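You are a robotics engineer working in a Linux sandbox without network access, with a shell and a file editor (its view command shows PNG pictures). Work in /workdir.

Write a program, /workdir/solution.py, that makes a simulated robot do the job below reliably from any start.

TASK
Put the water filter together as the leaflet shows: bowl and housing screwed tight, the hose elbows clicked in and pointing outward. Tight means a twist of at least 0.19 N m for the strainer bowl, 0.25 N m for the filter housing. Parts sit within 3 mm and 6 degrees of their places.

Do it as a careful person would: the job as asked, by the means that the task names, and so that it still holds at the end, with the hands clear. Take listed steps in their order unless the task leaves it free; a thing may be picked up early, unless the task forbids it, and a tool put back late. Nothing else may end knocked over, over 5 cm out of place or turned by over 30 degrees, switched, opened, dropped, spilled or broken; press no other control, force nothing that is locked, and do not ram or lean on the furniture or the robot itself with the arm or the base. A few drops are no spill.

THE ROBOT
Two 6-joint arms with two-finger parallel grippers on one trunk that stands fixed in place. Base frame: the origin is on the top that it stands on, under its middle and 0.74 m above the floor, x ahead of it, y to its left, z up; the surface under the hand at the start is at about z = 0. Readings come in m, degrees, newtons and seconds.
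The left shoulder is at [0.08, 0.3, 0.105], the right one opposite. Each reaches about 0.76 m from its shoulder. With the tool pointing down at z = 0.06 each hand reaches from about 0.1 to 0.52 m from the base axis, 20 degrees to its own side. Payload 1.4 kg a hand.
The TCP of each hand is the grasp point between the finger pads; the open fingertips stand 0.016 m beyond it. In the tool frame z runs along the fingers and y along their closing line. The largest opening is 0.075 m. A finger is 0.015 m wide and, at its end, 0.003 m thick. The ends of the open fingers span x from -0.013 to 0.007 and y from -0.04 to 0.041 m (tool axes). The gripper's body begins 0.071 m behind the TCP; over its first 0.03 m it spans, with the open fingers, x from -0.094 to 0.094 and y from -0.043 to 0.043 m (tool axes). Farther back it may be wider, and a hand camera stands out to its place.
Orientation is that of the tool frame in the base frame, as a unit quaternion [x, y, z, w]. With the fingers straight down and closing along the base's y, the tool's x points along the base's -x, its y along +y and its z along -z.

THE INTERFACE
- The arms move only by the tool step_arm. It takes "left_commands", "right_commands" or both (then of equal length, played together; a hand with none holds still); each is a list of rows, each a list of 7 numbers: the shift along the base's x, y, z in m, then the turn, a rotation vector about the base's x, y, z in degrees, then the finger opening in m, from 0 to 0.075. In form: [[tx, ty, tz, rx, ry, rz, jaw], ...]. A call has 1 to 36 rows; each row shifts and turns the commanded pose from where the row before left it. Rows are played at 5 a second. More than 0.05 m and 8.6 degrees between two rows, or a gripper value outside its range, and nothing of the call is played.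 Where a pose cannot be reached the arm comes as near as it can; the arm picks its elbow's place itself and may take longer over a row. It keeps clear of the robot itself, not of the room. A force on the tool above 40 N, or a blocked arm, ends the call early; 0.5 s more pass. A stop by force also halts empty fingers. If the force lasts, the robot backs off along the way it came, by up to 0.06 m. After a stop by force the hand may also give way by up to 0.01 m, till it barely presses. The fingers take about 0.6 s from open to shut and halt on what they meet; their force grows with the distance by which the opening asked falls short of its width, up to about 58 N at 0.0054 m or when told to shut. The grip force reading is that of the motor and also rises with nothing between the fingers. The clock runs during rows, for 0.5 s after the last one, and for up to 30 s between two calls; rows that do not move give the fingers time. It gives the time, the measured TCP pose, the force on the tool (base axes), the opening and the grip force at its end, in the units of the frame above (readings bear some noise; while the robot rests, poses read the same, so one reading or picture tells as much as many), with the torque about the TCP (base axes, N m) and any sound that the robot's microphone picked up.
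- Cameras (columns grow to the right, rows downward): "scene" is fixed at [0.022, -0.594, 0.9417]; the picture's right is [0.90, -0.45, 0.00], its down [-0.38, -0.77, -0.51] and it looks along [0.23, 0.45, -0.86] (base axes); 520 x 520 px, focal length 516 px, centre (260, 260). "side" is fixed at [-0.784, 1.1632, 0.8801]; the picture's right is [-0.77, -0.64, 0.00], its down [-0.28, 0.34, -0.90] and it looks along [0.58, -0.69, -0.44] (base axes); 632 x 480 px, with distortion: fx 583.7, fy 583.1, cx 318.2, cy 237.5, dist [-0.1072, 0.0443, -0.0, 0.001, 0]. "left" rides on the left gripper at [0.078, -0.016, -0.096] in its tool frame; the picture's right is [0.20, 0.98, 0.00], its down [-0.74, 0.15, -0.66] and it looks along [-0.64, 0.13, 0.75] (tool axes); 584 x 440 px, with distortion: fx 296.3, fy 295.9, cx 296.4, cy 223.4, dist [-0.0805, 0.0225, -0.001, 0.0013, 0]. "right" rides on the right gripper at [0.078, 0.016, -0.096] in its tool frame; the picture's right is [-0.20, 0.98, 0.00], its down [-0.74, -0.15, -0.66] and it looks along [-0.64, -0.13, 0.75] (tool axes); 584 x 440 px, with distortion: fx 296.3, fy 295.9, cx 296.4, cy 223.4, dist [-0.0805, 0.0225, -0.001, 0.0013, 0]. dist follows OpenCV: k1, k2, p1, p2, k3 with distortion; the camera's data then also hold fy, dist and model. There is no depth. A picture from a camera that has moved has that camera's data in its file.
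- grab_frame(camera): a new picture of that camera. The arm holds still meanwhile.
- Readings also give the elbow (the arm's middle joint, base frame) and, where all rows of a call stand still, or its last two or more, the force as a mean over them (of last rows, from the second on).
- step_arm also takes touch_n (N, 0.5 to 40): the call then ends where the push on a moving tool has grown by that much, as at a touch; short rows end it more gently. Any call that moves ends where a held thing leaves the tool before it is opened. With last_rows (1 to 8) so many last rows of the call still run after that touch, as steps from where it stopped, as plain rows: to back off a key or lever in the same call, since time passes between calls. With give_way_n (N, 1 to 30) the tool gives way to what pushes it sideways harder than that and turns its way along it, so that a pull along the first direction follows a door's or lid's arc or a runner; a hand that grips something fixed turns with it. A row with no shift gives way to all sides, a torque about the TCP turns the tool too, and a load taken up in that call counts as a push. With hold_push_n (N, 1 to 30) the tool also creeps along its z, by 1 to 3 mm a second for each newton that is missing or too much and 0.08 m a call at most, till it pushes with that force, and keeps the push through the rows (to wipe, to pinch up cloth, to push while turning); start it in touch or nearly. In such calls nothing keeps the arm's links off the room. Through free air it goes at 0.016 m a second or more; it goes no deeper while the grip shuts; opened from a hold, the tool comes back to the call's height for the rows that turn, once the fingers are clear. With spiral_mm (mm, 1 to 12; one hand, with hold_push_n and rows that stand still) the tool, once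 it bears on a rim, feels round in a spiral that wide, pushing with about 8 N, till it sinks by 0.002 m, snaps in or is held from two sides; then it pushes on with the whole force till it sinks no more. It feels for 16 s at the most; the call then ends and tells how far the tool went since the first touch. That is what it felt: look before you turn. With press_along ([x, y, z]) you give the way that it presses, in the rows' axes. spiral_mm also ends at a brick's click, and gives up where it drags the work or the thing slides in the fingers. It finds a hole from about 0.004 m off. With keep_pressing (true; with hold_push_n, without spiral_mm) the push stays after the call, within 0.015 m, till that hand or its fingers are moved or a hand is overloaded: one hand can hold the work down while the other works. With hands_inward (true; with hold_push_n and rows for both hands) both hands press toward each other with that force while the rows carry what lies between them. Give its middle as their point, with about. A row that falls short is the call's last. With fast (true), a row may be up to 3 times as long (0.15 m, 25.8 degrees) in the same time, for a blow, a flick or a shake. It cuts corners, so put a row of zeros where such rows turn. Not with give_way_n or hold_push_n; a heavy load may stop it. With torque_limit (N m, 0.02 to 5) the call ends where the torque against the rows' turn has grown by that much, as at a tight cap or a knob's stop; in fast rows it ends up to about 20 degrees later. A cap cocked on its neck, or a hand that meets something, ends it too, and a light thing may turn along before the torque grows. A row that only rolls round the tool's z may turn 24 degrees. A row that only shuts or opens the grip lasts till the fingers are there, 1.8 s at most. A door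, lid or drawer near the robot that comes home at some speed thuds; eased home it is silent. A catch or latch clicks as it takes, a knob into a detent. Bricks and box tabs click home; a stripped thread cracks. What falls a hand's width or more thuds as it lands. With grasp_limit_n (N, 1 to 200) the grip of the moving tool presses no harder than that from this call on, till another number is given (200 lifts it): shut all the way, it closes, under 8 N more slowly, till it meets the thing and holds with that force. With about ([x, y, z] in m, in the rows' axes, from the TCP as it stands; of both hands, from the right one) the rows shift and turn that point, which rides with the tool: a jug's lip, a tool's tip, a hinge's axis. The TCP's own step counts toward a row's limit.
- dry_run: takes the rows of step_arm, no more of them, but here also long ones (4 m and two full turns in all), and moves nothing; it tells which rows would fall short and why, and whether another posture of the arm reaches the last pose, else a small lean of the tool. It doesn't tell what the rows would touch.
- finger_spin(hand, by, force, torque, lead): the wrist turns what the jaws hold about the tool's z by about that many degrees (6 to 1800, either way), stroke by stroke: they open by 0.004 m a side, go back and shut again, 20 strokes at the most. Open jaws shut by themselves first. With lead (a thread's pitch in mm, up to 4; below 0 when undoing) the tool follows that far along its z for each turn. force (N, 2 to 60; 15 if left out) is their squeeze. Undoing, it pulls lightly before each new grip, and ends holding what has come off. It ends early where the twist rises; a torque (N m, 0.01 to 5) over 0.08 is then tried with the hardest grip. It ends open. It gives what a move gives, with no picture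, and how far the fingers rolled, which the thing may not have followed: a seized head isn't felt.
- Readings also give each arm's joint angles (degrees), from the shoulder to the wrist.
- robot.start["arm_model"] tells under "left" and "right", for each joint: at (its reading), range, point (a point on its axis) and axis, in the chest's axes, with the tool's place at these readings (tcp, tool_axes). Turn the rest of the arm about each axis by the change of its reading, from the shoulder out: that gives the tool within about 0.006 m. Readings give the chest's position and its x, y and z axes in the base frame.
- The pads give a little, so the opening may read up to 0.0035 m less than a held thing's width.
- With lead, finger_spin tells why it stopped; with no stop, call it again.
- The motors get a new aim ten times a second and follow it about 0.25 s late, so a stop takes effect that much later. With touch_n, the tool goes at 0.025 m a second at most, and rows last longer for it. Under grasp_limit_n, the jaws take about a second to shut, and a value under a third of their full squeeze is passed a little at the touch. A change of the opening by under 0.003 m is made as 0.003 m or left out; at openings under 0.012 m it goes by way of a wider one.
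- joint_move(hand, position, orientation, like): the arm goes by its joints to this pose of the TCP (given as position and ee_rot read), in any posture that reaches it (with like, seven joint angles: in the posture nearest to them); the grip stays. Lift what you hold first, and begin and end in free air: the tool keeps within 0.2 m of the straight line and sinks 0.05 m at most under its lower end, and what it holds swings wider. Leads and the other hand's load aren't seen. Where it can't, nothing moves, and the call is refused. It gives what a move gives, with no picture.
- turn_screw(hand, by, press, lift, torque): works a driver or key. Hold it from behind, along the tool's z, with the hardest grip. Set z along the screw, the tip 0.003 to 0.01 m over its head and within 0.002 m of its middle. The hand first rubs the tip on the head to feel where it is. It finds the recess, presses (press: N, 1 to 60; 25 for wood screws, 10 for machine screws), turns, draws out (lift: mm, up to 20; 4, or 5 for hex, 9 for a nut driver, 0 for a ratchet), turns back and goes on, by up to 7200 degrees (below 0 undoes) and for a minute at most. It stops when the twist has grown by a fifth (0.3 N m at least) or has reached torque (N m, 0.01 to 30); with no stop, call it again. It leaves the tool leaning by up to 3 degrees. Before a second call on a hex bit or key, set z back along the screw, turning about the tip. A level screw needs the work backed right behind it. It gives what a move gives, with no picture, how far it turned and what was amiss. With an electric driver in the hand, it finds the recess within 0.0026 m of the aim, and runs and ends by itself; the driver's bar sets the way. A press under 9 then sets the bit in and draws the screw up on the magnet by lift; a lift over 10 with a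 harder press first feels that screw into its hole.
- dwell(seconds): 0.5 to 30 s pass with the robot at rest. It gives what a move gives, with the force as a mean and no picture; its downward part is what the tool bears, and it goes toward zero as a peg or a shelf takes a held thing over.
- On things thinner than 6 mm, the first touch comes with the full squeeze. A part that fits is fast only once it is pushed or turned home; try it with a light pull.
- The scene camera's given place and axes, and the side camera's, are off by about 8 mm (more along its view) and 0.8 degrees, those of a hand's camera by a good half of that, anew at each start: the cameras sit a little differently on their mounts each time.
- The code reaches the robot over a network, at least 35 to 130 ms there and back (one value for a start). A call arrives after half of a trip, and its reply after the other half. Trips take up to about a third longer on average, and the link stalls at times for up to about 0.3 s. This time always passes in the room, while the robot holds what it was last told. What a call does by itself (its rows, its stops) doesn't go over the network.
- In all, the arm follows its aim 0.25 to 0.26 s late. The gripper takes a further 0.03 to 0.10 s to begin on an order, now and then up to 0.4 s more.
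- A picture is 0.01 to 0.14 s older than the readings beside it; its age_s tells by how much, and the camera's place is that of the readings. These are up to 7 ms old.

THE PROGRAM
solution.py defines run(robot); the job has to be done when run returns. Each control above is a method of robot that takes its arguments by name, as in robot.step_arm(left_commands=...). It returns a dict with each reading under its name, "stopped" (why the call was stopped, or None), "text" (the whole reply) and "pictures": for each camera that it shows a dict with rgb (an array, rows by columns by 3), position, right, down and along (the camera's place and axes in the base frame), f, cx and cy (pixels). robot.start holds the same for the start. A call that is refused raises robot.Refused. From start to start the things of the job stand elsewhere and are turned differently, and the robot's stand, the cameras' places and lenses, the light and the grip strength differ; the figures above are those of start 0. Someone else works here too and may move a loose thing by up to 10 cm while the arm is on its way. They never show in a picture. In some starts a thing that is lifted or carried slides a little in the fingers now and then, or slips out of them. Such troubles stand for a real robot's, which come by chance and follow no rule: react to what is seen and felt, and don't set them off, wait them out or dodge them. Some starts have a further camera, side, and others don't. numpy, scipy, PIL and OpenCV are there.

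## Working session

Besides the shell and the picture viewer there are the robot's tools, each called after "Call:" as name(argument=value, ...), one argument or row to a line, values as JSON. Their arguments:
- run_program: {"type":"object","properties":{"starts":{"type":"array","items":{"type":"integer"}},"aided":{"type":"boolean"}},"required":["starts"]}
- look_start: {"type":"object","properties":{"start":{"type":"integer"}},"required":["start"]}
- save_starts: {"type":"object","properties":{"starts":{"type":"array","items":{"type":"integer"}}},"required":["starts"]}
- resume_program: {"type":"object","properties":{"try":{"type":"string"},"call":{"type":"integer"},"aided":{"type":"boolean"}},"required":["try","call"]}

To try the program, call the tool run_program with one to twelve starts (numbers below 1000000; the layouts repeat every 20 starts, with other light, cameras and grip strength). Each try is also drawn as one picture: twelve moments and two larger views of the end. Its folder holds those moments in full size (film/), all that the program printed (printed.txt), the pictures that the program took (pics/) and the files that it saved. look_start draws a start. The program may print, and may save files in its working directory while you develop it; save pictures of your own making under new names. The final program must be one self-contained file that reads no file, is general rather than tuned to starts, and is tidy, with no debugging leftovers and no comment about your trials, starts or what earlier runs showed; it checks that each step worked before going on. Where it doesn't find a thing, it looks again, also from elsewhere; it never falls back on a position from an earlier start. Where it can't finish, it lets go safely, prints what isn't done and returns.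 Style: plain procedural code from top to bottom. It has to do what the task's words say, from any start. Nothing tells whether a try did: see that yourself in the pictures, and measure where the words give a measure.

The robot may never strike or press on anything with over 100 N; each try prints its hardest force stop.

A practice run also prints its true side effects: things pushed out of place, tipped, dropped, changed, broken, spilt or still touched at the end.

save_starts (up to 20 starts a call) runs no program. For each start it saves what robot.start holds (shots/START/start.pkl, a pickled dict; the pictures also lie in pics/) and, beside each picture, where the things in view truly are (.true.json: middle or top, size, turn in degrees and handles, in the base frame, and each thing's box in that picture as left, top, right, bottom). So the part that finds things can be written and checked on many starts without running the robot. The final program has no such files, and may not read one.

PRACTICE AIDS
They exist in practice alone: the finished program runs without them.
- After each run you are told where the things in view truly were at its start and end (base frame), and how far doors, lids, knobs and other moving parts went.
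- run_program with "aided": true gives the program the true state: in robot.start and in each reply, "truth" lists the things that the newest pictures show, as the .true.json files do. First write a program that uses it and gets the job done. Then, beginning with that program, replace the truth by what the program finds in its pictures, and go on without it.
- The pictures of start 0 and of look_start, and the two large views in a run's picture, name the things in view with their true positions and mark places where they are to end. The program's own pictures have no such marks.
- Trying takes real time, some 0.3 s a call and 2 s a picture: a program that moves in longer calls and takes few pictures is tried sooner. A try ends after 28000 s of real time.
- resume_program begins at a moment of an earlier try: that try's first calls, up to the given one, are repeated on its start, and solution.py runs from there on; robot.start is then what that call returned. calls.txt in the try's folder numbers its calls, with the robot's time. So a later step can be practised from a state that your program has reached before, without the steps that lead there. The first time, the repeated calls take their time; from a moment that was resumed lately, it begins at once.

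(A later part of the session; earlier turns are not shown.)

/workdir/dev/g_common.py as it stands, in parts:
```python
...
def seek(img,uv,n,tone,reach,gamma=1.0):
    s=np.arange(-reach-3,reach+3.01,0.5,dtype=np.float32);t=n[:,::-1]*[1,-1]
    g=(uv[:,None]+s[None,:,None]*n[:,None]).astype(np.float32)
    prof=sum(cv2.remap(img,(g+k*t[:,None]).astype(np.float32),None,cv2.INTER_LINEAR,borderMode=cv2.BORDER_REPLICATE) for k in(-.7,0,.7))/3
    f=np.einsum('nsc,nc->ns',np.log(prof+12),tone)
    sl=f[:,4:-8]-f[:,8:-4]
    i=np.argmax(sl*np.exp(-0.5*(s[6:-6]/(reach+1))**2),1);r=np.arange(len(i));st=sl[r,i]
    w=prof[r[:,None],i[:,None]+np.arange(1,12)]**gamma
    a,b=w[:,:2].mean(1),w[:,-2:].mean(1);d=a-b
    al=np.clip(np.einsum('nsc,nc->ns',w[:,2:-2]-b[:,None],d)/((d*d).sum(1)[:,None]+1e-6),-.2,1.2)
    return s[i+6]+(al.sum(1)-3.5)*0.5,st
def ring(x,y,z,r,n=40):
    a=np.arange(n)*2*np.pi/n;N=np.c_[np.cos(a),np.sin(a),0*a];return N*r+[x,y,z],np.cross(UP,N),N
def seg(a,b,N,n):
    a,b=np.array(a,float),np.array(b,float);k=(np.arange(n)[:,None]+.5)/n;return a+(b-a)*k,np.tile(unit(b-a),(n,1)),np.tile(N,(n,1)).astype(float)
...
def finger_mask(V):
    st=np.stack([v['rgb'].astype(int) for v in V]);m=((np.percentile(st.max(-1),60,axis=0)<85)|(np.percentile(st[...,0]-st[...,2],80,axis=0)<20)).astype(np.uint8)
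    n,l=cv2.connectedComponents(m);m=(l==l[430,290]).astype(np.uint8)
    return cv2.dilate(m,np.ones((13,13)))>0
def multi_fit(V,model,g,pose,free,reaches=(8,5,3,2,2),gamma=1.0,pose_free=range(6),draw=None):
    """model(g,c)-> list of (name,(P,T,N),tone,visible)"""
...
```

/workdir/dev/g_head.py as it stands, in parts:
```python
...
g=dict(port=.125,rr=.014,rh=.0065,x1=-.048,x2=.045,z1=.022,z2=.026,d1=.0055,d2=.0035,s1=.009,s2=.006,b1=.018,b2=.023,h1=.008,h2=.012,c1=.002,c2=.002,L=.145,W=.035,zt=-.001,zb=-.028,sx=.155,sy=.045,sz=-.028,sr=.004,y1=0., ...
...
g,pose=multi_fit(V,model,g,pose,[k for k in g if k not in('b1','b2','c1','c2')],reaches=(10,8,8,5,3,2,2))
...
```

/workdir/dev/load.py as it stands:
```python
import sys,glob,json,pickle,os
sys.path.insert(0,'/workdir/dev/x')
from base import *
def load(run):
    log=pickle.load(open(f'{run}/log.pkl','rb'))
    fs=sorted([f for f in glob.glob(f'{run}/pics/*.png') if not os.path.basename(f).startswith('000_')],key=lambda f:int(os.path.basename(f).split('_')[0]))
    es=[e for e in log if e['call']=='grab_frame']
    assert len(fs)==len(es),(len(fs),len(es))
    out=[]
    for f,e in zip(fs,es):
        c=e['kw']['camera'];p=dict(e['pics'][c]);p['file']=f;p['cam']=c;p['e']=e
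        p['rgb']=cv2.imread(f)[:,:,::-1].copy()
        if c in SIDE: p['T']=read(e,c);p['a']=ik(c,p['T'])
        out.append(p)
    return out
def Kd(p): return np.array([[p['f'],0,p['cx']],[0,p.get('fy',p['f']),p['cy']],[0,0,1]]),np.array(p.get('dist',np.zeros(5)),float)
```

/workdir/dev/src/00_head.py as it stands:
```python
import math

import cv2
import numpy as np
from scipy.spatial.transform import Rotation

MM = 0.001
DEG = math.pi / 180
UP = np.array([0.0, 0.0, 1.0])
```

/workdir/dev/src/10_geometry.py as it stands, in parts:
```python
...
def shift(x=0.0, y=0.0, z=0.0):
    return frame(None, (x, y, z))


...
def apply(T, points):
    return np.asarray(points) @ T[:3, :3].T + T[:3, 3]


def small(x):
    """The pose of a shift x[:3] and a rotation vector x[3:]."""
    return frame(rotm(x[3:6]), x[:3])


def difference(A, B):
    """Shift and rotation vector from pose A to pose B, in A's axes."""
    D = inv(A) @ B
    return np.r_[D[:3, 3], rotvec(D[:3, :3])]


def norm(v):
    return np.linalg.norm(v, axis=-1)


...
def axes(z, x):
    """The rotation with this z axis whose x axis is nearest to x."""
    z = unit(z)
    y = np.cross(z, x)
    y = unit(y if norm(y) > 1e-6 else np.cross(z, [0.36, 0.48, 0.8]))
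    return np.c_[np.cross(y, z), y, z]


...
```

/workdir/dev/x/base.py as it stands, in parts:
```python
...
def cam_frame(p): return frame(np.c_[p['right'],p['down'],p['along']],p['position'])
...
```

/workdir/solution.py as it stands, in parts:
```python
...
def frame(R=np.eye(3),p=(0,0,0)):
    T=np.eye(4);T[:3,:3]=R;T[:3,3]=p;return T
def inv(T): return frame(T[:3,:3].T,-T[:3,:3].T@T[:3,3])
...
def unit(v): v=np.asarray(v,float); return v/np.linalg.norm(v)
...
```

View /tmp/a.png

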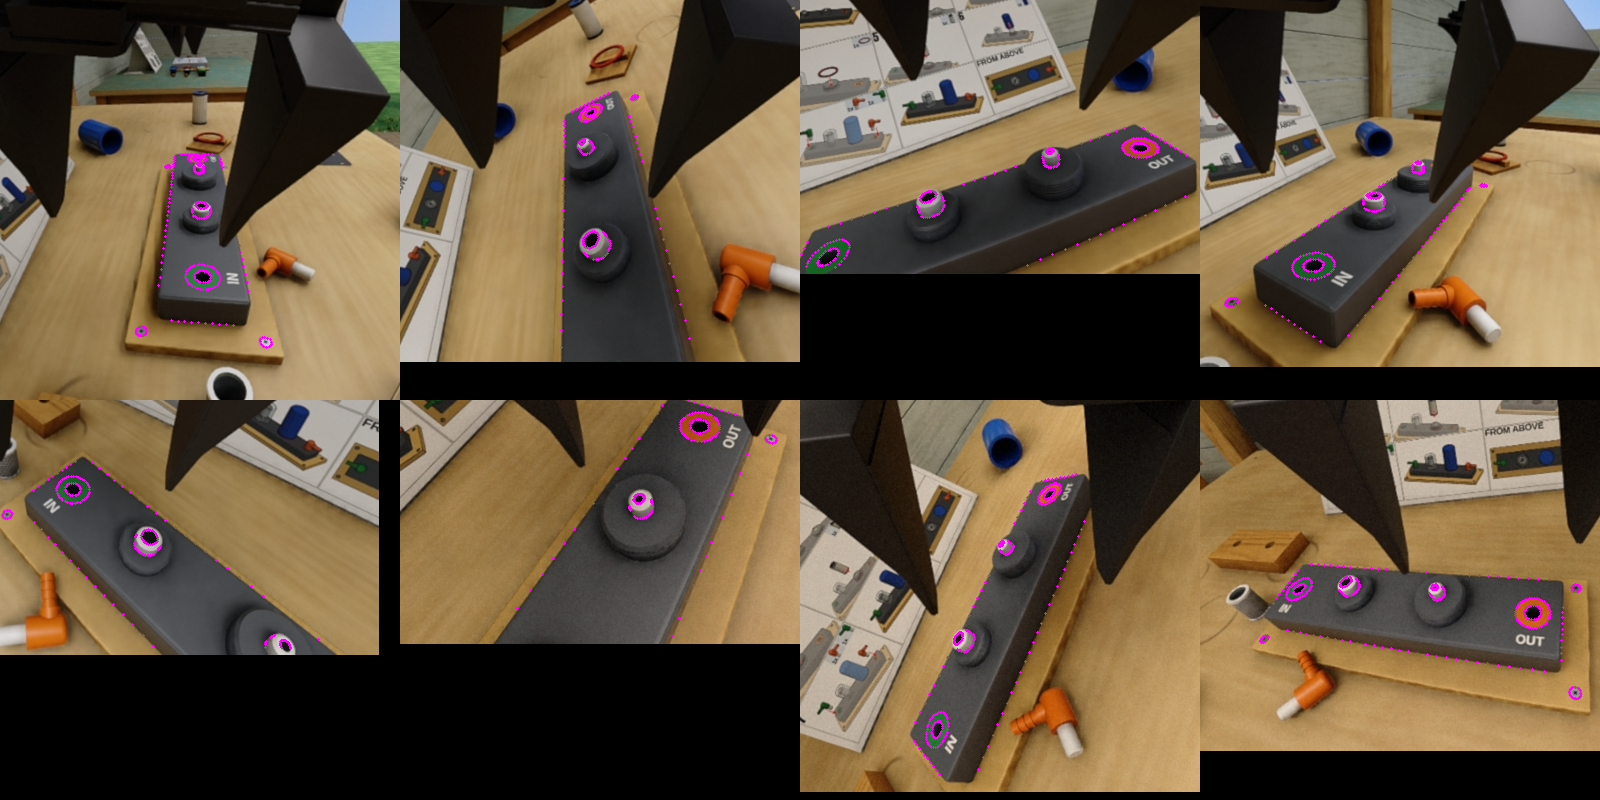

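```bash
cd /workdir/dev
cat > src/20_arm.py <<'EOF'
# ---------------------------------------------------------------- the arms
# Joints: base yaw, shoulder, elbow, wrist pitch, wrist yaw, roll; all zero
# with the upper arm upright and the tool pointing down.

SIDE = {"left": 1, "right": -1}
OTHER = {"left": "right", "right": "left"}
LOW = np.radians([-140, -85, -66, -178, -75, -118])
HIGH = np.radians([140, 115, 85, -2, 75, 118])
JOINT_AXIS = (2, 1, 1, 1, 0, 2)
LINK = np.array([[0, 0, 0], [0.02, 0, 0.105], [0, 0, 0.264], [0.245, 0, 0.06], [0, 0, -0.074], [0, 0, 0]])
FLANGE = frame(np.diag([-1.0, 1, -1]), (-0.044, 0, -0.1663))
OPEN = 0.075

# What the readings don't tell: the base's pose, the joints' zero, their sag
# under weight, their play, and the camera's place on the hand.
BASE, ZERO, SAG, PLAY, MOUNT = (slice(k, k + 6) for k in range(0, 30, 6))
ERROR_SPREAD = np.r_[[3 * MM] * 3, [0.7 * DEG] * 3, np.radians([1, 1.5, 1.5, 2, 3, 3]),
                     np.radians([1e-3, 0.05, 0.1, 0.4, 0.8, 1e-3]), np.radians([0.12, 0.04, 0.04, 0.04, 0.08, 0.08]),
                     [4 * MM] * 3, [0.6 * DEG] * 3]


def base_of(hand):
    return shift(0.06, 0.3 * SIDE[hand], 0)


def links(base, q):
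    """The frames of the six joints and the tool, for any array of joint angles."""
    q = np.asarray(q, float)
    T, frames = base, []
    for j, axis in enumerate(JOINT_AXIS):
        step = np.zeros(q.shape[:-1] + (4, 4))
        u, v = (axis + 1) % 3, (axis + 2) % 3
        step[..., u, u] = step[..., v, v] = np.cos(q[..., j])
        step[..., v, u] = np.sin(q[..., j])
        step[..., u, v] = -step[..., v, u]
        step[..., axis, axis] = step[..., 3, 3] = 1
        step[..., :3, 3] = LINK[j]
        T = T @ step
        frames.append(T)
    return frames + [T @ FLANGE]


def solve_joints(base, tool):
    """Joint angles for any array of tool poses; NaN where out of reach."""
    T = inv(base) @ tool @ inv(FLANGE)
    x, y, z = T[..., 0, 3], T[..., 1, 3], T[..., 2, 3]
    yaw = np.arctan2(y, x)
    c, s = np.cos(yaw)[..., None], np.sin(yaw)[..., None]
    out, across = c * T[..., 0, :3] + s * T[..., 1, :3], c * T[..., 1, :3] - s * T[..., 0, :3]
    pitch = np.arctan2(out[..., 2], T[..., 2, 2])
    u = np.hypot(x, y) - LINK[1, 0] - LINK[4, 2] * np.sin(pitch)
    v = z - LINK[1, 2] - LINK[4, 2] * np.cos(pitch)
    upper, fore = LINK[2, 2], norm(LINK[3])
    cosine = (u * u + v * v - upper ** 2 - fore ** 2) / (2 * upper * fore)
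    bend = np.arccos(np.where(abs(cosine) < 1, cosine, np.nan))
    shoulder = np.arctan2(u, v) - np.arctan2(fore * np.sin(bend), upper + fore * cosine)
    elbow = bend - math.atan2(LINK[3, 0], LINK[3, 2])
    return np.stack([yaw, shoulder, elbow, pitch - shoulder - elbow, -np.arcsin(np.clip(across[..., 2], -1, 1)),
                     np.arctan2(across[..., 0], across[..., 1])], -1)


def joint_margin(q):
    """How far the nearest joint is from its end; negative beyond it or out of reach."""
    return np.nan_to_num(np.minimum(q - LOW, HIGH - q), nan=-1.0).min(-1)


def weight_torques(q):
    """Roughly what the arm's own weight asks of each joint, in N m."""
    upper, fore, pitch = q[..., 1], q[..., 1] + q[..., 2], q[..., 1] + q[..., 2] + q[..., 3]
    wrist = -np.sin(pitch) * (1.1 + 0.62 * np.cos(q[..., 4]))
    elbow = wrist + 5.3 * np.cos(fore) + 1.5 * np.sin(fore)
    none = np.zeros_like(pitch)
    return np.stack([none, elbow + 8.4 * np.sin(upper) - 6, elbow - 6, wrist,
                     -0.62 * np.cos(pitch) * np.sin(q[..., 4]), none], -1)


def true_links(hand, q, drift, error):
    """The true frames of an arm whose motors read q and last moved the way of drift."""
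    return links(base_of(hand) @ small(error[BASE]),
                 q + error[ZERO] + error[SAG] * weight_torques(q) + error[PLAY] * drift)


def joints_for(hand, tool, drift=0.0):
    """The motor readings at which the tool truly has this pose."""
    error = arms[hand]["error"]
    q = solve_joints(base_of(hand) @ small(error[BASE]), tool) - error[ZERO]
    return q - error[SAG] * weight_torques(q) - error[PLAY] * drift


def tool_at(hand, q):
    return true_links(hand, q, 0.0, arms[hand]["error"])[-1]


def tool_now(hand):
    arm = arms[hand]
    return true_links(hand, arm["q"], arm["drift"], arm["error"])[-1]


def mount_of(hand):
    return arms[hand]["mount"] @ small(arms[hand]["error"][MOUNT])


EOF
cat > src/30_vision.py <<'EOF'
# ---------------------------------------------------------------- pictures and edges
# An outline is an array with a row for each point on a thing's visible edges:
# place, direction of the edge, outward direction, and the mix of log colours
# that is greater inside than outside.

GREEN, RED, BLUE = (-1, 1, 0), (1, -1, 0), (-0.7, -0.3, 1)
WHITE, GREY = (0, 0, 1), (-1, 0, 1)
LIGHT, DARK = (0.33, 0.33, 0.33), (-0.33, -0.33, -0.33)
LENS_LIMIT = 2.2


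def pixels(view, points):
    """Where points, given in the camera's axes, fall in the picture."""
    k1, k2, p1, p2 = view["dist"][:4]
    z = np.maximum(points[..., 2], 1e-3)
    x, y = points[..., 0] / z, points[..., 1] / z
    r2 = np.minimum(x * x + y * y, LENS_LIMIT)
    k = 1 + k1 * r2 + k2 * r2 * r2
    return np.stack([view["f"] * (x * k + 2 * p1 * x * y + p2 * (r2 + 2 * x * x)) + view["cx"],
                     view["fy"] * (y * k + p1 * (r2 + 2 * y * y) + 2 * p2 * x * y) + view["cy"]], -1)


def rays(view, uv):
    """Directions, in the camera's axes, in which these pixels look."""
    K = np.array([[view["f"], 0, view["cx"]], [0, view["fy"], view["cy"]], [0, 0, 1]])
    flat = cv2.undistortPoints(np.array(uv, float).reshape(-1, 1, 2), K, view["dist"])[:, 0]
    return unit(np.c_[flat, np.ones(len(flat))])


def on_level(view, uv, height):
    """Where these pixels meet the level of that height."""
    camera = camera_of(view)
    way = rays(view, uv) @ camera[:3, :3].T
    return camera[:3, 3] + way * ((height - camera[2, 3]) / np.minimum(way[:, 2], -0.02))[:, None]


def camera_of(view, error=None):
    hand = view["hand"]
    error = arms[hand]["error"] if error is None else error
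    return true_links(hand, view["q"], view["drift"], error)[-1] @ arms[hand]["mount"] @ small(error[MOUNT])


def lookup(image, uv, outside):
    """The image's values at these pixels."""
    u, v = np.clip(np.rint(np.moveaxis(uv, -1, 0)), -1, 1e4).astype(int)
    height, width = image.shape[:2]
    inside = (u >= 0) & (u < width) & (v >= 0) & (v < height)
    return np.where(inside, image[np.clip(v, 0, height - 1), np.clip(u, 0, width - 1)], outside)


def edge_rows(places, along, outward, tone):
    rows = np.empty((len(places), 12))
    rows[:, 0:3], rows[:, 3:6], rows[:, 6:9], rows[:, 9:12] = places, along, outward, tone
    return rows


def circle(x, y, z, radius, tone, count=32):
    a = np.arange(count) * 2 * math.pi / count
    out = np.c_[np.cos(a), np.sin(a), np.zeros(count)]
    return edge_rows(out * radius + [x, y, z], np.cross(UP, out), out, tone)


def segment(start, end, outward, tone, count):
    start, end = np.array(start, float), np.array(end, float)
    return edge_rows(start + (end - start) * ((np.arange(count) + 0.5) / count)[:, None], unit(end - start), outward, tone)


def facing(rows, eye):
    """Above zero where an edge's outward direction is toward the eye."""
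    return (unit(eye - rows[:, :3]) * rows[:, 6:9]).sum(1)


def flanks(x, y, low, high, radius, tone, eye, count=8):
    """The two lines that bound an upright cylinder."""
    away = math.hypot(eye[0] - x, eye[1] - y)
    if away < 1.5 * radius or away < 0.15 * abs(eye[2] - high):
        return np.zeros((0, 12))
    lines = []
    for side in (-1, 1):
        a = math.atan2(eye[1] - y, eye[0] - x) + side * math.acos(radius / away)
        out = np.array([math.cos(a), math.sin(a), 0])
        lines.append(segment(out * radius + [x, y, low], out * radius + [x, y, high], out, tone, count))
    return np.vstack(lines)


def moved(T, rows):
    return np.c_[apply(T, rows[:, :3]), rows[:, 3:6] @ T[:3, :3].T, rows[:, 6:9] @ T[:3, :3].T, rows[:, 9:]]


# A solid is ("tube", pose, (radius, half length)) or ("box", pose, half sizes).

def tube(radius, low, high, x=0.0, y=0.0):
    return "tube", shift(x, y, (low + high) / 2), np.array([radius, (high - low) / 2])


def box(low, high):
    low, high = np.array(low, float), np.array(high, float)
    return "box", frame(None, (low + high) / 2), (high - low) / 2


def placed(T, solids):
    return [(kind, T @ pose, size) for kind, pose, size in solids]


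def hidden(points, eye, solids, pad=0.0):
    """Which points lie behind or in one of the solids, seen from the eye (or eyes)."""
    result = np.zeros(np.broadcast_shapes(np.shape(points), np.shape(eye))[:-1], bool)
    for kind, pose, size in solids:
        back = inv(pose)
        p = apply(back, points)
        d = apply(back, eye) - p + 1e-12
        p = np.broadcast_to(p, d.shape)
        half = size + pad
        if kind == "box":
            a, b = (-half - p) / d, (half - p) / d
            enter, leave = np.minimum(a, b).max(-1), np.maximum(a, b).min(-1)
        else:
            A, B = (d[..., :2] ** 2).sum(-1), (p[..., :2] * d[..., :2]).sum(-1)
            root = np.sqrt(np.maximum(B * B - A * ((p[..., :2] ** 2).sum(-1) - half[0] ** 2), 0))
            a, b = (-half[1] - p[..., 2]) / d[..., 2], (half[1] - p[..., 2]) / d[..., 2]
            enter, leave = np.maximum((-B - root) / A, np.minimum(a, b)), np.minimum((-B + root) / A, np.maximum(a, b))
        result |= np.maximum(enter, 0) < np.minimum(leave, 1)
    return result


def seek_edges(rgb, uv, normal, tone, reach):
    """How far along each normal the edge lies, in pixels, and how strong it is."""
    steps = np.arange(-reach - 3, reach + 3.01, 0.5)
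    grid = uv[:, None] + steps[None, :, None] * normal[:, None]
    beside = (normal[:, ::-1] * [0.8, -0.8])[:, None]
    profile = sum(cv2.remap(rgb, (grid + k * beside).astype(np.float32), None, cv2.INTER_LINEAR,
                            borderMode=cv2.BORDER_REPLICATE).astype(np.float32) for k in (-1, 0, 1)) / 3
    level = np.einsum("nsc,nc->ns", np.log(profile + 12), tone)
    drop = level[:, 4:-8] - level[:, 8:-4]
    best = np.argmax(drop * np.exp(-0.5 * (steps[6:-6] / (reach + 1)) ** 2), 1)
    row = np.arange(len(best))
    window = profile[row[:, None], best[:, None] + np.arange(1, 12)]
    inside, outside = window[:, :2].mean(1), window[:, -2:].mean(1)
    contrast = inside - outside
    share = np.einsum("nsc,nc->ns", window[:, 2:-2] - outside[:, None], contrast) / ((contrast ** 2).sum(1)[:, None] + 1e-6)
    return steps[best + 6] + 0.5 * (np.clip(share, -0.2, 1.2).sum(1) - 3.5), drop[row, best]


def match_edges(view, seen, outline, reach, screens=(), masked=True):
    """Compares a thing's outline with the picture. seen is its pose in the camera's
    axes, screens are solids in those axes that may hide it. Returns the edges' offsets,
    their change with the pose, and whether each was found at all."""
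    rows = outline(inv(seen)[:3, 3])
    points = apply(seen, rows[:, :3])
    uv = pixels(view, points)
    keep = (points[:, 2] > 0.03) & ~lookup(view["mask"] if masked else view["border"], uv, True)
    keep &= ~hidden(points, np.zeros(3), screens, 1.5 * MM)
    rows, points, uv = rows[keep], points[keep], uv[keep]
    if len(rows) < 4:
        return np.zeros(0), np.zeros((0, 6)), np.zeros(0, bool)
    slope = np.stack([pixels(view, points + 1e-6 * seen[:3, k]) - uv for k in range(3)], -1) / 1e-6
    normal = unit(np.einsum("nik,nk->ni", slope, rows[:, 3:6]))[:, ::-1] * [1, -1]
    pull = np.einsum("ni,nik->nk", normal, slope)
    sign = np.where((pull * rows[:, 6:9]).sum(1) < 0, -1, 1)[:, None]
    offset, strength = seek_edges(view["rgb"], uv, normal * sign, rows[:, 9:], reach)
    return offset, np.c_[pull, np.cross(rows[:, :3], pull)] * sign, strength > 0.07


def fit_pose(pose, prior, outline, sights, reaches=(8, 5, 3, 2), masked=True):
    """Moves a thing from pose until its outline lies on the edges in all sights
    (view, camera pose, screens). prior is the information matrix that ties it to
    where it began. Returns the pose, the edges' information, the share of edges
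    that fit, and their number."""
    start, edge_noise = pose, 0.8
    for reach in reaches:
        found = [match_edges(view, inv(camera) @ pose, outline, reach, placed(inv(camera), screens), masked)
                 for view, camera, screens in sights]
        offset, slope, good = (np.concatenate(x) for x in zip(*found))
        step, drawn = np.zeros(6), difference(start, pose)
        for scale in (1.0, 0.5, 0.3, 0.2, 0.2):
            weight = good / (1 + ((offset - slope @ step) / (scale * reach + 0.1)) ** 2) ** 2 / edge_noise ** 2
            info = slope.T @ (slope * weight[:, None])
            step = np.linalg.solve(info + prior, slope.T @ (weight * offset) - prior @ drawn)
        pose = pose @ small(step)
    fits = int((good & (abs(offset - slope @ step) < 0.9)).sum())
    return pose, info, fits / max(len(offset), 1), fits


def spread(place, turn):
    """An information matrix from standard deviations along and about a thing's axes."""
    return np.diag(1 / np.r_[np.broadcast_to(place, 3), np.broadcast_to(turn, 3)] ** 2)


EOF
cat > g_head2.py <<'EOF'
from g_common import *
V,C2,X2=pickle.load(open('sfm_g.pkl','rb'));g,pose=pickle.load(open('head_fit.pkl','rb'))
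for v,C in zip(V,C2): v['rgb']=cv2.imread(v['file'])[...,::-1].copy();v['img']=v['rgb'].astype(np.float32);v['C']=inv(pose)@C
for k in range(4):
    m=finger_mask(V[k*32:k*32+32])
    for v in V[k*32:k*32+32]: v['mask']=m
def gauze(g,c):
    r=ring(0,0,0,g['ri'],24);o=ring(0,0,0,g['ro'],32)
    return [('in',r,'dark',True),('out',o,'white',(unit(c-o[0])*o[2]).sum(1)<-.1)]
g1,p=multi_fit(V,gauze,dict(ri=.0095,ro=.013),shift(-.203,-.012,-.002),['ri','ro'],pose_free=[0,1,2]);print('gauze top',p[:3,3])
def board(g,c):
    L=[]
    for N,ax in(((1,0,0),1),((-1,0,0),1),((0,1,0),0),((0,-1,0),0)):
        N=np.array(N,float);h=np.array([g['L'],g['W'],0]);e=np.eye(3)[ax]*(h[ax]-.008);m=N*h
        near=unit(c-m)@N>0.3
        r=seg(m-e+UP*-.030,m+e+UP*-.030,N,30 if ax==0 else 10);L.append(('top%d'%ax,r,'light',near))
        r=seg(m-e+UP*g['zb'],m+e+UP*g['zb'],N,30 if ax==0 else 10);L.append(('bot%d'%ax,r,'dark',near))
    return L
multi_fit(V,board,dict(L=.169,W=.058,zb=-.04),np.eye(4),['L','W','zb'],pose_free=[0])
# boss profile: mean picture on a cylinder's meridian silhouette and on the top plane
out=[]
for x,h,R in((-.048,.012,.03),(.045,.016,.03)):
  row=[]
  for z in(h,h-.002,0):
    yy,xx=np.meshgrid(np.arange(-R,R,.00015),np.arange(-R,R,.00015));P=np.stack([xx+x,yy,xx*0+z],-1);acc=0;n=0;prof=[]
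    for v in V:
        uv=pixels(v,apply(inv(v['C']),P)).astype(np.float32);w=cv2.remap(v['img'],uv,None,cv2.INTER_CUBIC);m=cv2.remap((~v['mask']).astype(np.float32),uv,None,cv2.INTER_NEAREST)[...,None]
        d=v['C'][:3,3]-[x,0,z]
        if norm(d)>.22: continue
        if z==0: m=m*((xx*d[0]+yy*d[1])>0.3*np.hypot(xx,yy)*norm(d[:2]))[...,None]
        acc=acc+w*m;n=n+m
    im=acc/np.maximum(n,1);row.append(np.clip((im-20)*3,0,255));rr=np.hypot(xx,yy)
    pr=np.array([im[(rr>=a)&(rr<a+.0004)].mean() for a in np.arange(.013,.027,.0004)]);k=np.argsort(-abs(np.diff(pr)))[:4]
    print(x,z,[(round(13+.4*(i+1),1),round(float(np.diff(pr)[i]),1)) for i in k])
  out.append(np.hstack(row))
cv2.imwrite('/tmp/a.png',np.vstack(out)[...,::-1])
EOF
time python3 g_head2.py
```

```text
{'ri': 9.19, 'ro': 13.03}
{'in': (1262, -0.12, 0.26), 'out': (789, 0.05, 0.38)}
gauze top [-0.2107 -0.0136 -0.0022]
{'L': 172.72, 'W': 60.65, 'zb': -41.13}
{'bot0': (642, -0.09, 0.63), 'bot1': (48, 0.12, 0.34), 'top0': (689, 0.12, 0.35), 'top1': (52, -0.02, 0.22)}
-0.048 0.012 [(np.float64(19.0), -1.5), (np.float64(19.4), -1.4), (np.float64(18.6), -1.3), (np.float64(17.0), -1.1)]
-0.048 0.01 [(np.float64(18.6), -2.7), (np.float64(19.0), -2.6), (np.float64(17.4), -1.7), (np.float64(18.2), -1.6)]
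-0.048 0 [(np.float64(16.2), -3.5), (np.float64(17.4), -3.5), (np.float64(16.6), -3.5), (np.float64(17.8), -3.4)]
0.045 0.016 [(np.float64(21.0), -2.6), (np.float64(20.6), -2.0), (np.float64(21.4), -1.8), (np.float64(21.8), -0.7)]
0.045 0.014 [(np.float64(21.0), -2.6), (np.float64(21.4), -2.3), (np.float64(20.6), -2.0), (np.float64(21.8), -1.4)]
0.045 0 [(np.float64(23.0), 3.5), (np.float64(21.0), -3.4), (np.float64(20.6), -3.1), (np.float64(20.2), -3.0)][ WARN:0@9.319] global loadsave.cpp:1063 imwrite_ Unsupported depth image for selected encoder is fallbacked to CV_8U.

real	0m9.577s
user	0m9.377s
sys	0m1.679s
```

```bash
cd /workdir/dev
cat > /tmp/f.py <<'EOF'
import sys; sys.path.insert(0,'/workdir/dev')
from load import *
V=load('/workdir/runs/006_start0')
rows=[]
for h,vs in(('left',V[0:4]),('right',V[4:8])):
  ims=[]
  for v in (vs[0],vs[2],vs[3]):
    print(h,v['e'][h+'_finger_gap'])
    im=(255*(v['rgb']/255.)**0.45).astype(np.uint8)[150:330,180:420]
    im=cv2.resize(im,None,fx=2.7,fy=2.7,interpolation=cv2.INTER_CUBIC);ims.append(im)
  rows.append(np.hstack(ims))
cv2.imwrite('/tmp/a.png',np.vstack(rows)[...,::-1])
EOF
python3 /tmp/f.py
```

```text
left 0.075
left 0.025
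left 0.0
right 0.075
right 0.025
right 0.0
```

View /tmp/a.png

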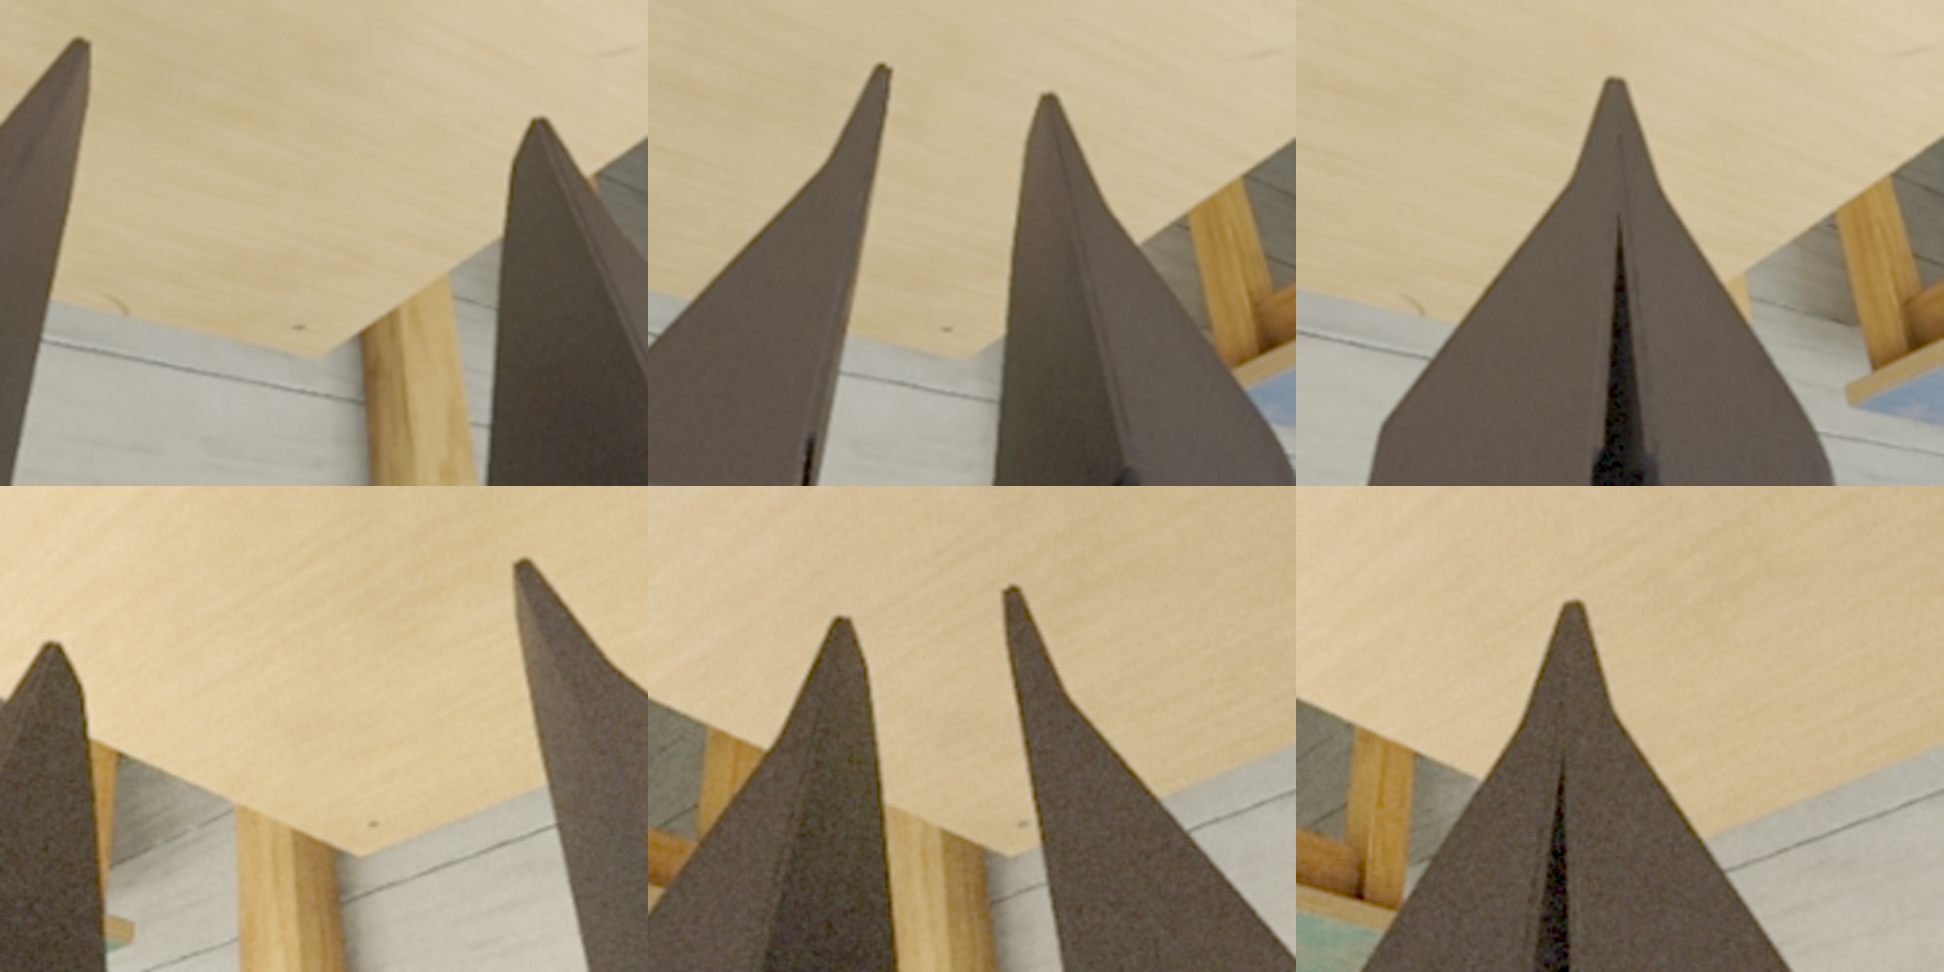

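```bash
cd /workdir/dev; cat > g_fing.py <<'EOF'
from load import *
from g_common import pixels
V=load('/workdir/runs/006_start0')
for h,vs in(('left',V[0:4]),('right',V[4:8])):
    M=np.mean([inv(v['T'])@cam_frame(v) for v in V if v['cam']==h],0);print(h,M)
    c=M[:3,3]
    for th in np.r_[np.arange(30,46,1.5),np.arange(46,66,3)]:
        t=np.arange(-0.8,0.8,0.0005);D=np.c_[np.full(len(t),-np.sin(np.radians(th))),t,np.full(len(t),np.cos(np.radians(th)))]
        E=[]
        for v in vs:
            uv=pixels(v,D@M[:3,:3]).astype(np.float32);g=cv2.remap(cv2.GaussianBlur(v['rgb'].astype(np.float32).mean(-1),(0,0),.5),uv[None],None,cv2.INTER_LINEAR)[0]
            d=(g<65).astype(int);e=np.where(np.diff(d))[0];k=t[e]
            gap=v['e'][h+'_finger_gap'];row=[]
            for sgn in(-1,1):
                mid=(sgn*(gap/2+0.001+max(0,th-36)*0.0003)-c[1])/(0.135-max(0,th-33)*.0016);i=np.argmin(abs(t-mid))
                if not d[i]:
                    j=np.where(d)[0]
                    if len(j)==0 or abs(j-i).min()>60: row+=[np.nan]*2;continue
                    i=j[abs(j-i).argmin()]
                lo=k[e<i].max() if (e<i).any() else np.nan;hi=k[e>=i].min() if (e>=i).any() else np.nan
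                row+=[lo,hi]
            E.append(row)
        E=np.array(E);gaps=np.array([.075,.05,.025,0]);out=[]
        for col,sgn,n in((0,-1,4),(1,-1,3),(2,1,3),(3,1,4)):
            if np.isnan(E[:n,col]).any(): out.append('      -           ');continue
            A=np.c_[E[:n,col],-np.ones(n)];s,res,_,_=np.linalg.lstsq(A,sgn*gaps[:n]/2-c[1],rcond=None);r=s[0]
            out.append('%6.1f %5.1f %6.1f (%.1f)'%((c[0]-r*np.sin(np.radians(th)))*1000,s[1]*1000,(c[2]+r*np.cos(np.radians(th)))*1000,np.sqrt(res.sum())*1000))
        print(th,' | '.join(out))
EOF
python3 g_fing.py
```

```text
left [[ 0.2029 -0.7383 -0.6432  0.0778]
 [ 0.9792  0.1527  0.1336 -0.0159]
 [-0.0004 -0.6569  0.754  -0.0959]
 [ 0.      0.      0.      1.    ]]
30.0       -            |       -            |       -            |       -           
31.5       -            |       -            |       -            |       -           
33.0    9.4  -3.6    9.4 (0.6) |    4.8  -0.7   16.5 (0.1) |    4.0  -0.2   17.7 (0.0) |    9.8   1.6    8.9 (0.7)
34.5    9.3  -4.7    3.7 (0.6) |    1.1  -0.5   15.7 (0.2) |    0.0  -0.3   17.3 (0.1) |    9.8   2.7    3.1 (0.7)
36.0    9.5  -5.6   -1.9 (0.6) |   -2.5  -0.5   14.6 (0.3) |   -4.0  -0.2   16.8 (0.1) |       -           
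37.5    9.5  -6.4   -6.9 (0.6) |   -5.6  -0.6   12.8 (0.2) |   -6.7  -0.1   14.3 (0.1) |       -           
39.0    9.3  -7.3  -11.3 (0.6) |   -7.7  -0.6    9.7 (0.2) |   -9.3  -0.0   11.7 (0.0) |       -           
40.5    9.6  -8.8  -16.0 (0.6) |  -10.9  -0.7    8.0 (0.1) |  -11.9  -0.0    9.1 (0.0) |       -           
42.0    9.6 -10.5  -20.2 (0.6) |  -13.8  -0.8    5.9 (0.0) |  -16.4   0.7    8.7 (0.3) |   49.5 -10.2  -64.4 (20.7)
43.5    9.6 -12.1  -24.1 (0.6) |  -16.5  -0.8    3.5 (0.0) |  -19.1   0.7    6.2 (0.4) |   41.3  -2.0  -57.5 (17.8)
45.0    9.6 -13.6  -27.7 (0.6) |  -18.8  -0.9    0.7 (0.0) |  -21.4   0.9    3.4 (0.4) |   33.7   2.1  -51.8 (17.6)
46.0    9.5 -14.6  -30.0 (0.6) |  -20.2  -1.0   -1.3 (0.0) |  -22.9   0.9    1.4 (0.2) |   25.6   7.7  -45.5 (15.3)
49.0    9.5 -17.3  -36.5 (0.6) |  -25.0  -1.2   -6.5 (0.0) |  -25.9   0.6   -5.8 (0.1) |   10.2  17.5  -37.1 (5.7)
52.0   10.2 -19.7  -43.1 (0.5) |  -29.8  -1.4  -11.8 (0.0) |  -27.8  -0.3  -13.4 (0.1) |       -           
55.0    9.4 -22.1  -48.0 (0.6) |  -34.4  -1.8  -17.3 (0.0) |  -34.4   0.7  -17.3 (0.3) |       -           
58.0    9.5 -24.2  -53.2 (0.6) |  -39.3  -2.1  -22.7 (0.1) |  -39.3   1.1  -22.7 (0.2) |       -           
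61.0    9.4 -24.4  -58.0 (0.6) |  -44.3  -2.4  -28.2 (0.1) |  -44.7   1.6  -28.0 (0.3) |       -           
64.0    6.5 -24.3  -61.1 (0.4) |  -48.4  -2.6  -34.3 (0.1) |  -29.7  -7.6  -43.5 (7.2) |       -           
right [[-0.203  -0.7382 -0.6433  0.0778]
 [ 0.9792 -0.1534 -0.133   0.0173]
 [-0.0006 -0.6569  0.7539 -0.0967]
 [ 0.      0.      0.      1.    ]]
30.0       -            |       -            |       -            |       -           
31.5       -            |       -            |       -            |       -           
33.0       -            |       -            |       -            |       -           
34.5       -            |       -            |    5.9  -3.8    7.9 (0.1) |    8.1  -1.0    4.7 (0.7)
36.0    8.2  -6.5   -0.9 (0.7) |    1.5  -3.8    8.4 (0.0) |    3.6  -4.0    5.4 (0.3) |    8.2  -0.1   -0.8 (0.7)
37.5    8.2  -7.4   -5.9 (0.7) |   -2.5  -3.8    8.0 (0.1) |    0.8  -4.2    3.7 (0.5) |    8.3   0.9   -6.1 (0.7)
39.0       -            |   -5.7  -3.9    6.4 (0.0) |   -1.8  -4.2    1.6 (0.6) |    8.3   1.8  -10.9 (0.6)
40.5       -            |   -8.3  -4.0    4.2 (0.0) |   -4.3  -4.1   -0.5 (0.5) |    8.2   2.6  -15.2 (0.6)
42.0       -            |  -12.4  -4.7    3.5 (0.2) |   -7.1  -4.1   -2.4 (0.4) |    8.5   3.4  -19.7 (0.6)
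43.5       -            |  -16.4  -5.4    2.6 (0.5) |   -9.5  -4.0   -4.7 (0.5) |    8.6   4.9  -23.8 (0.6)
45.0       -            |  -17.5  -4.7   -1.4 (0.1) |  -11.7  -4.0   -7.2 (0.3) |    8.8   6.5  -27.7 (0.6)
46.0       -            |  -19.6  -4.8   -2.6 (0.5) |  -13.2  -4.0   -8.8 (0.3) |    8.6   7.6  -29.9 (0.6)
49.0 -402.7 -443.9  321.0 (19.4) |  -22.9  -4.2   -9.1 (0.8) |  -17.2  -3.8  -14.1 (0.4) |    8.8  10.4  -36.7 (0.6)
52.0       -            |  -28.4  -5.2  -13.7 (0.3) |  -21.4  -3.5  -19.2 (0.5) |    8.7  13.0  -42.7 (0.7)
55.0       -            |  -31.7  -4.9  -20.0 (0.2) |  -24.5  -3.4  -25.1 (0.6) |    8.8  15.4  -48.3 (0.6)
58.0       -            |  -33.8  -4.3  -26.9 (0.1) |  -28.6  -3.0  -30.2 (0.5) |    8.9  17.6  -53.6 (0.6)
61.0       -            |  -38.5  -4.7  -32.2 (0.1) |  -32.5  -2.8  -35.5 (0.6) |    8.9  19.7  -58.5 (0.6)
64.0       -            |  -43.7  -5.2  -37.4 (0.1) |  -37.3  -2.4  -40.5 (0.6) |    8.6  20.9  -62.9 (0.5)
```

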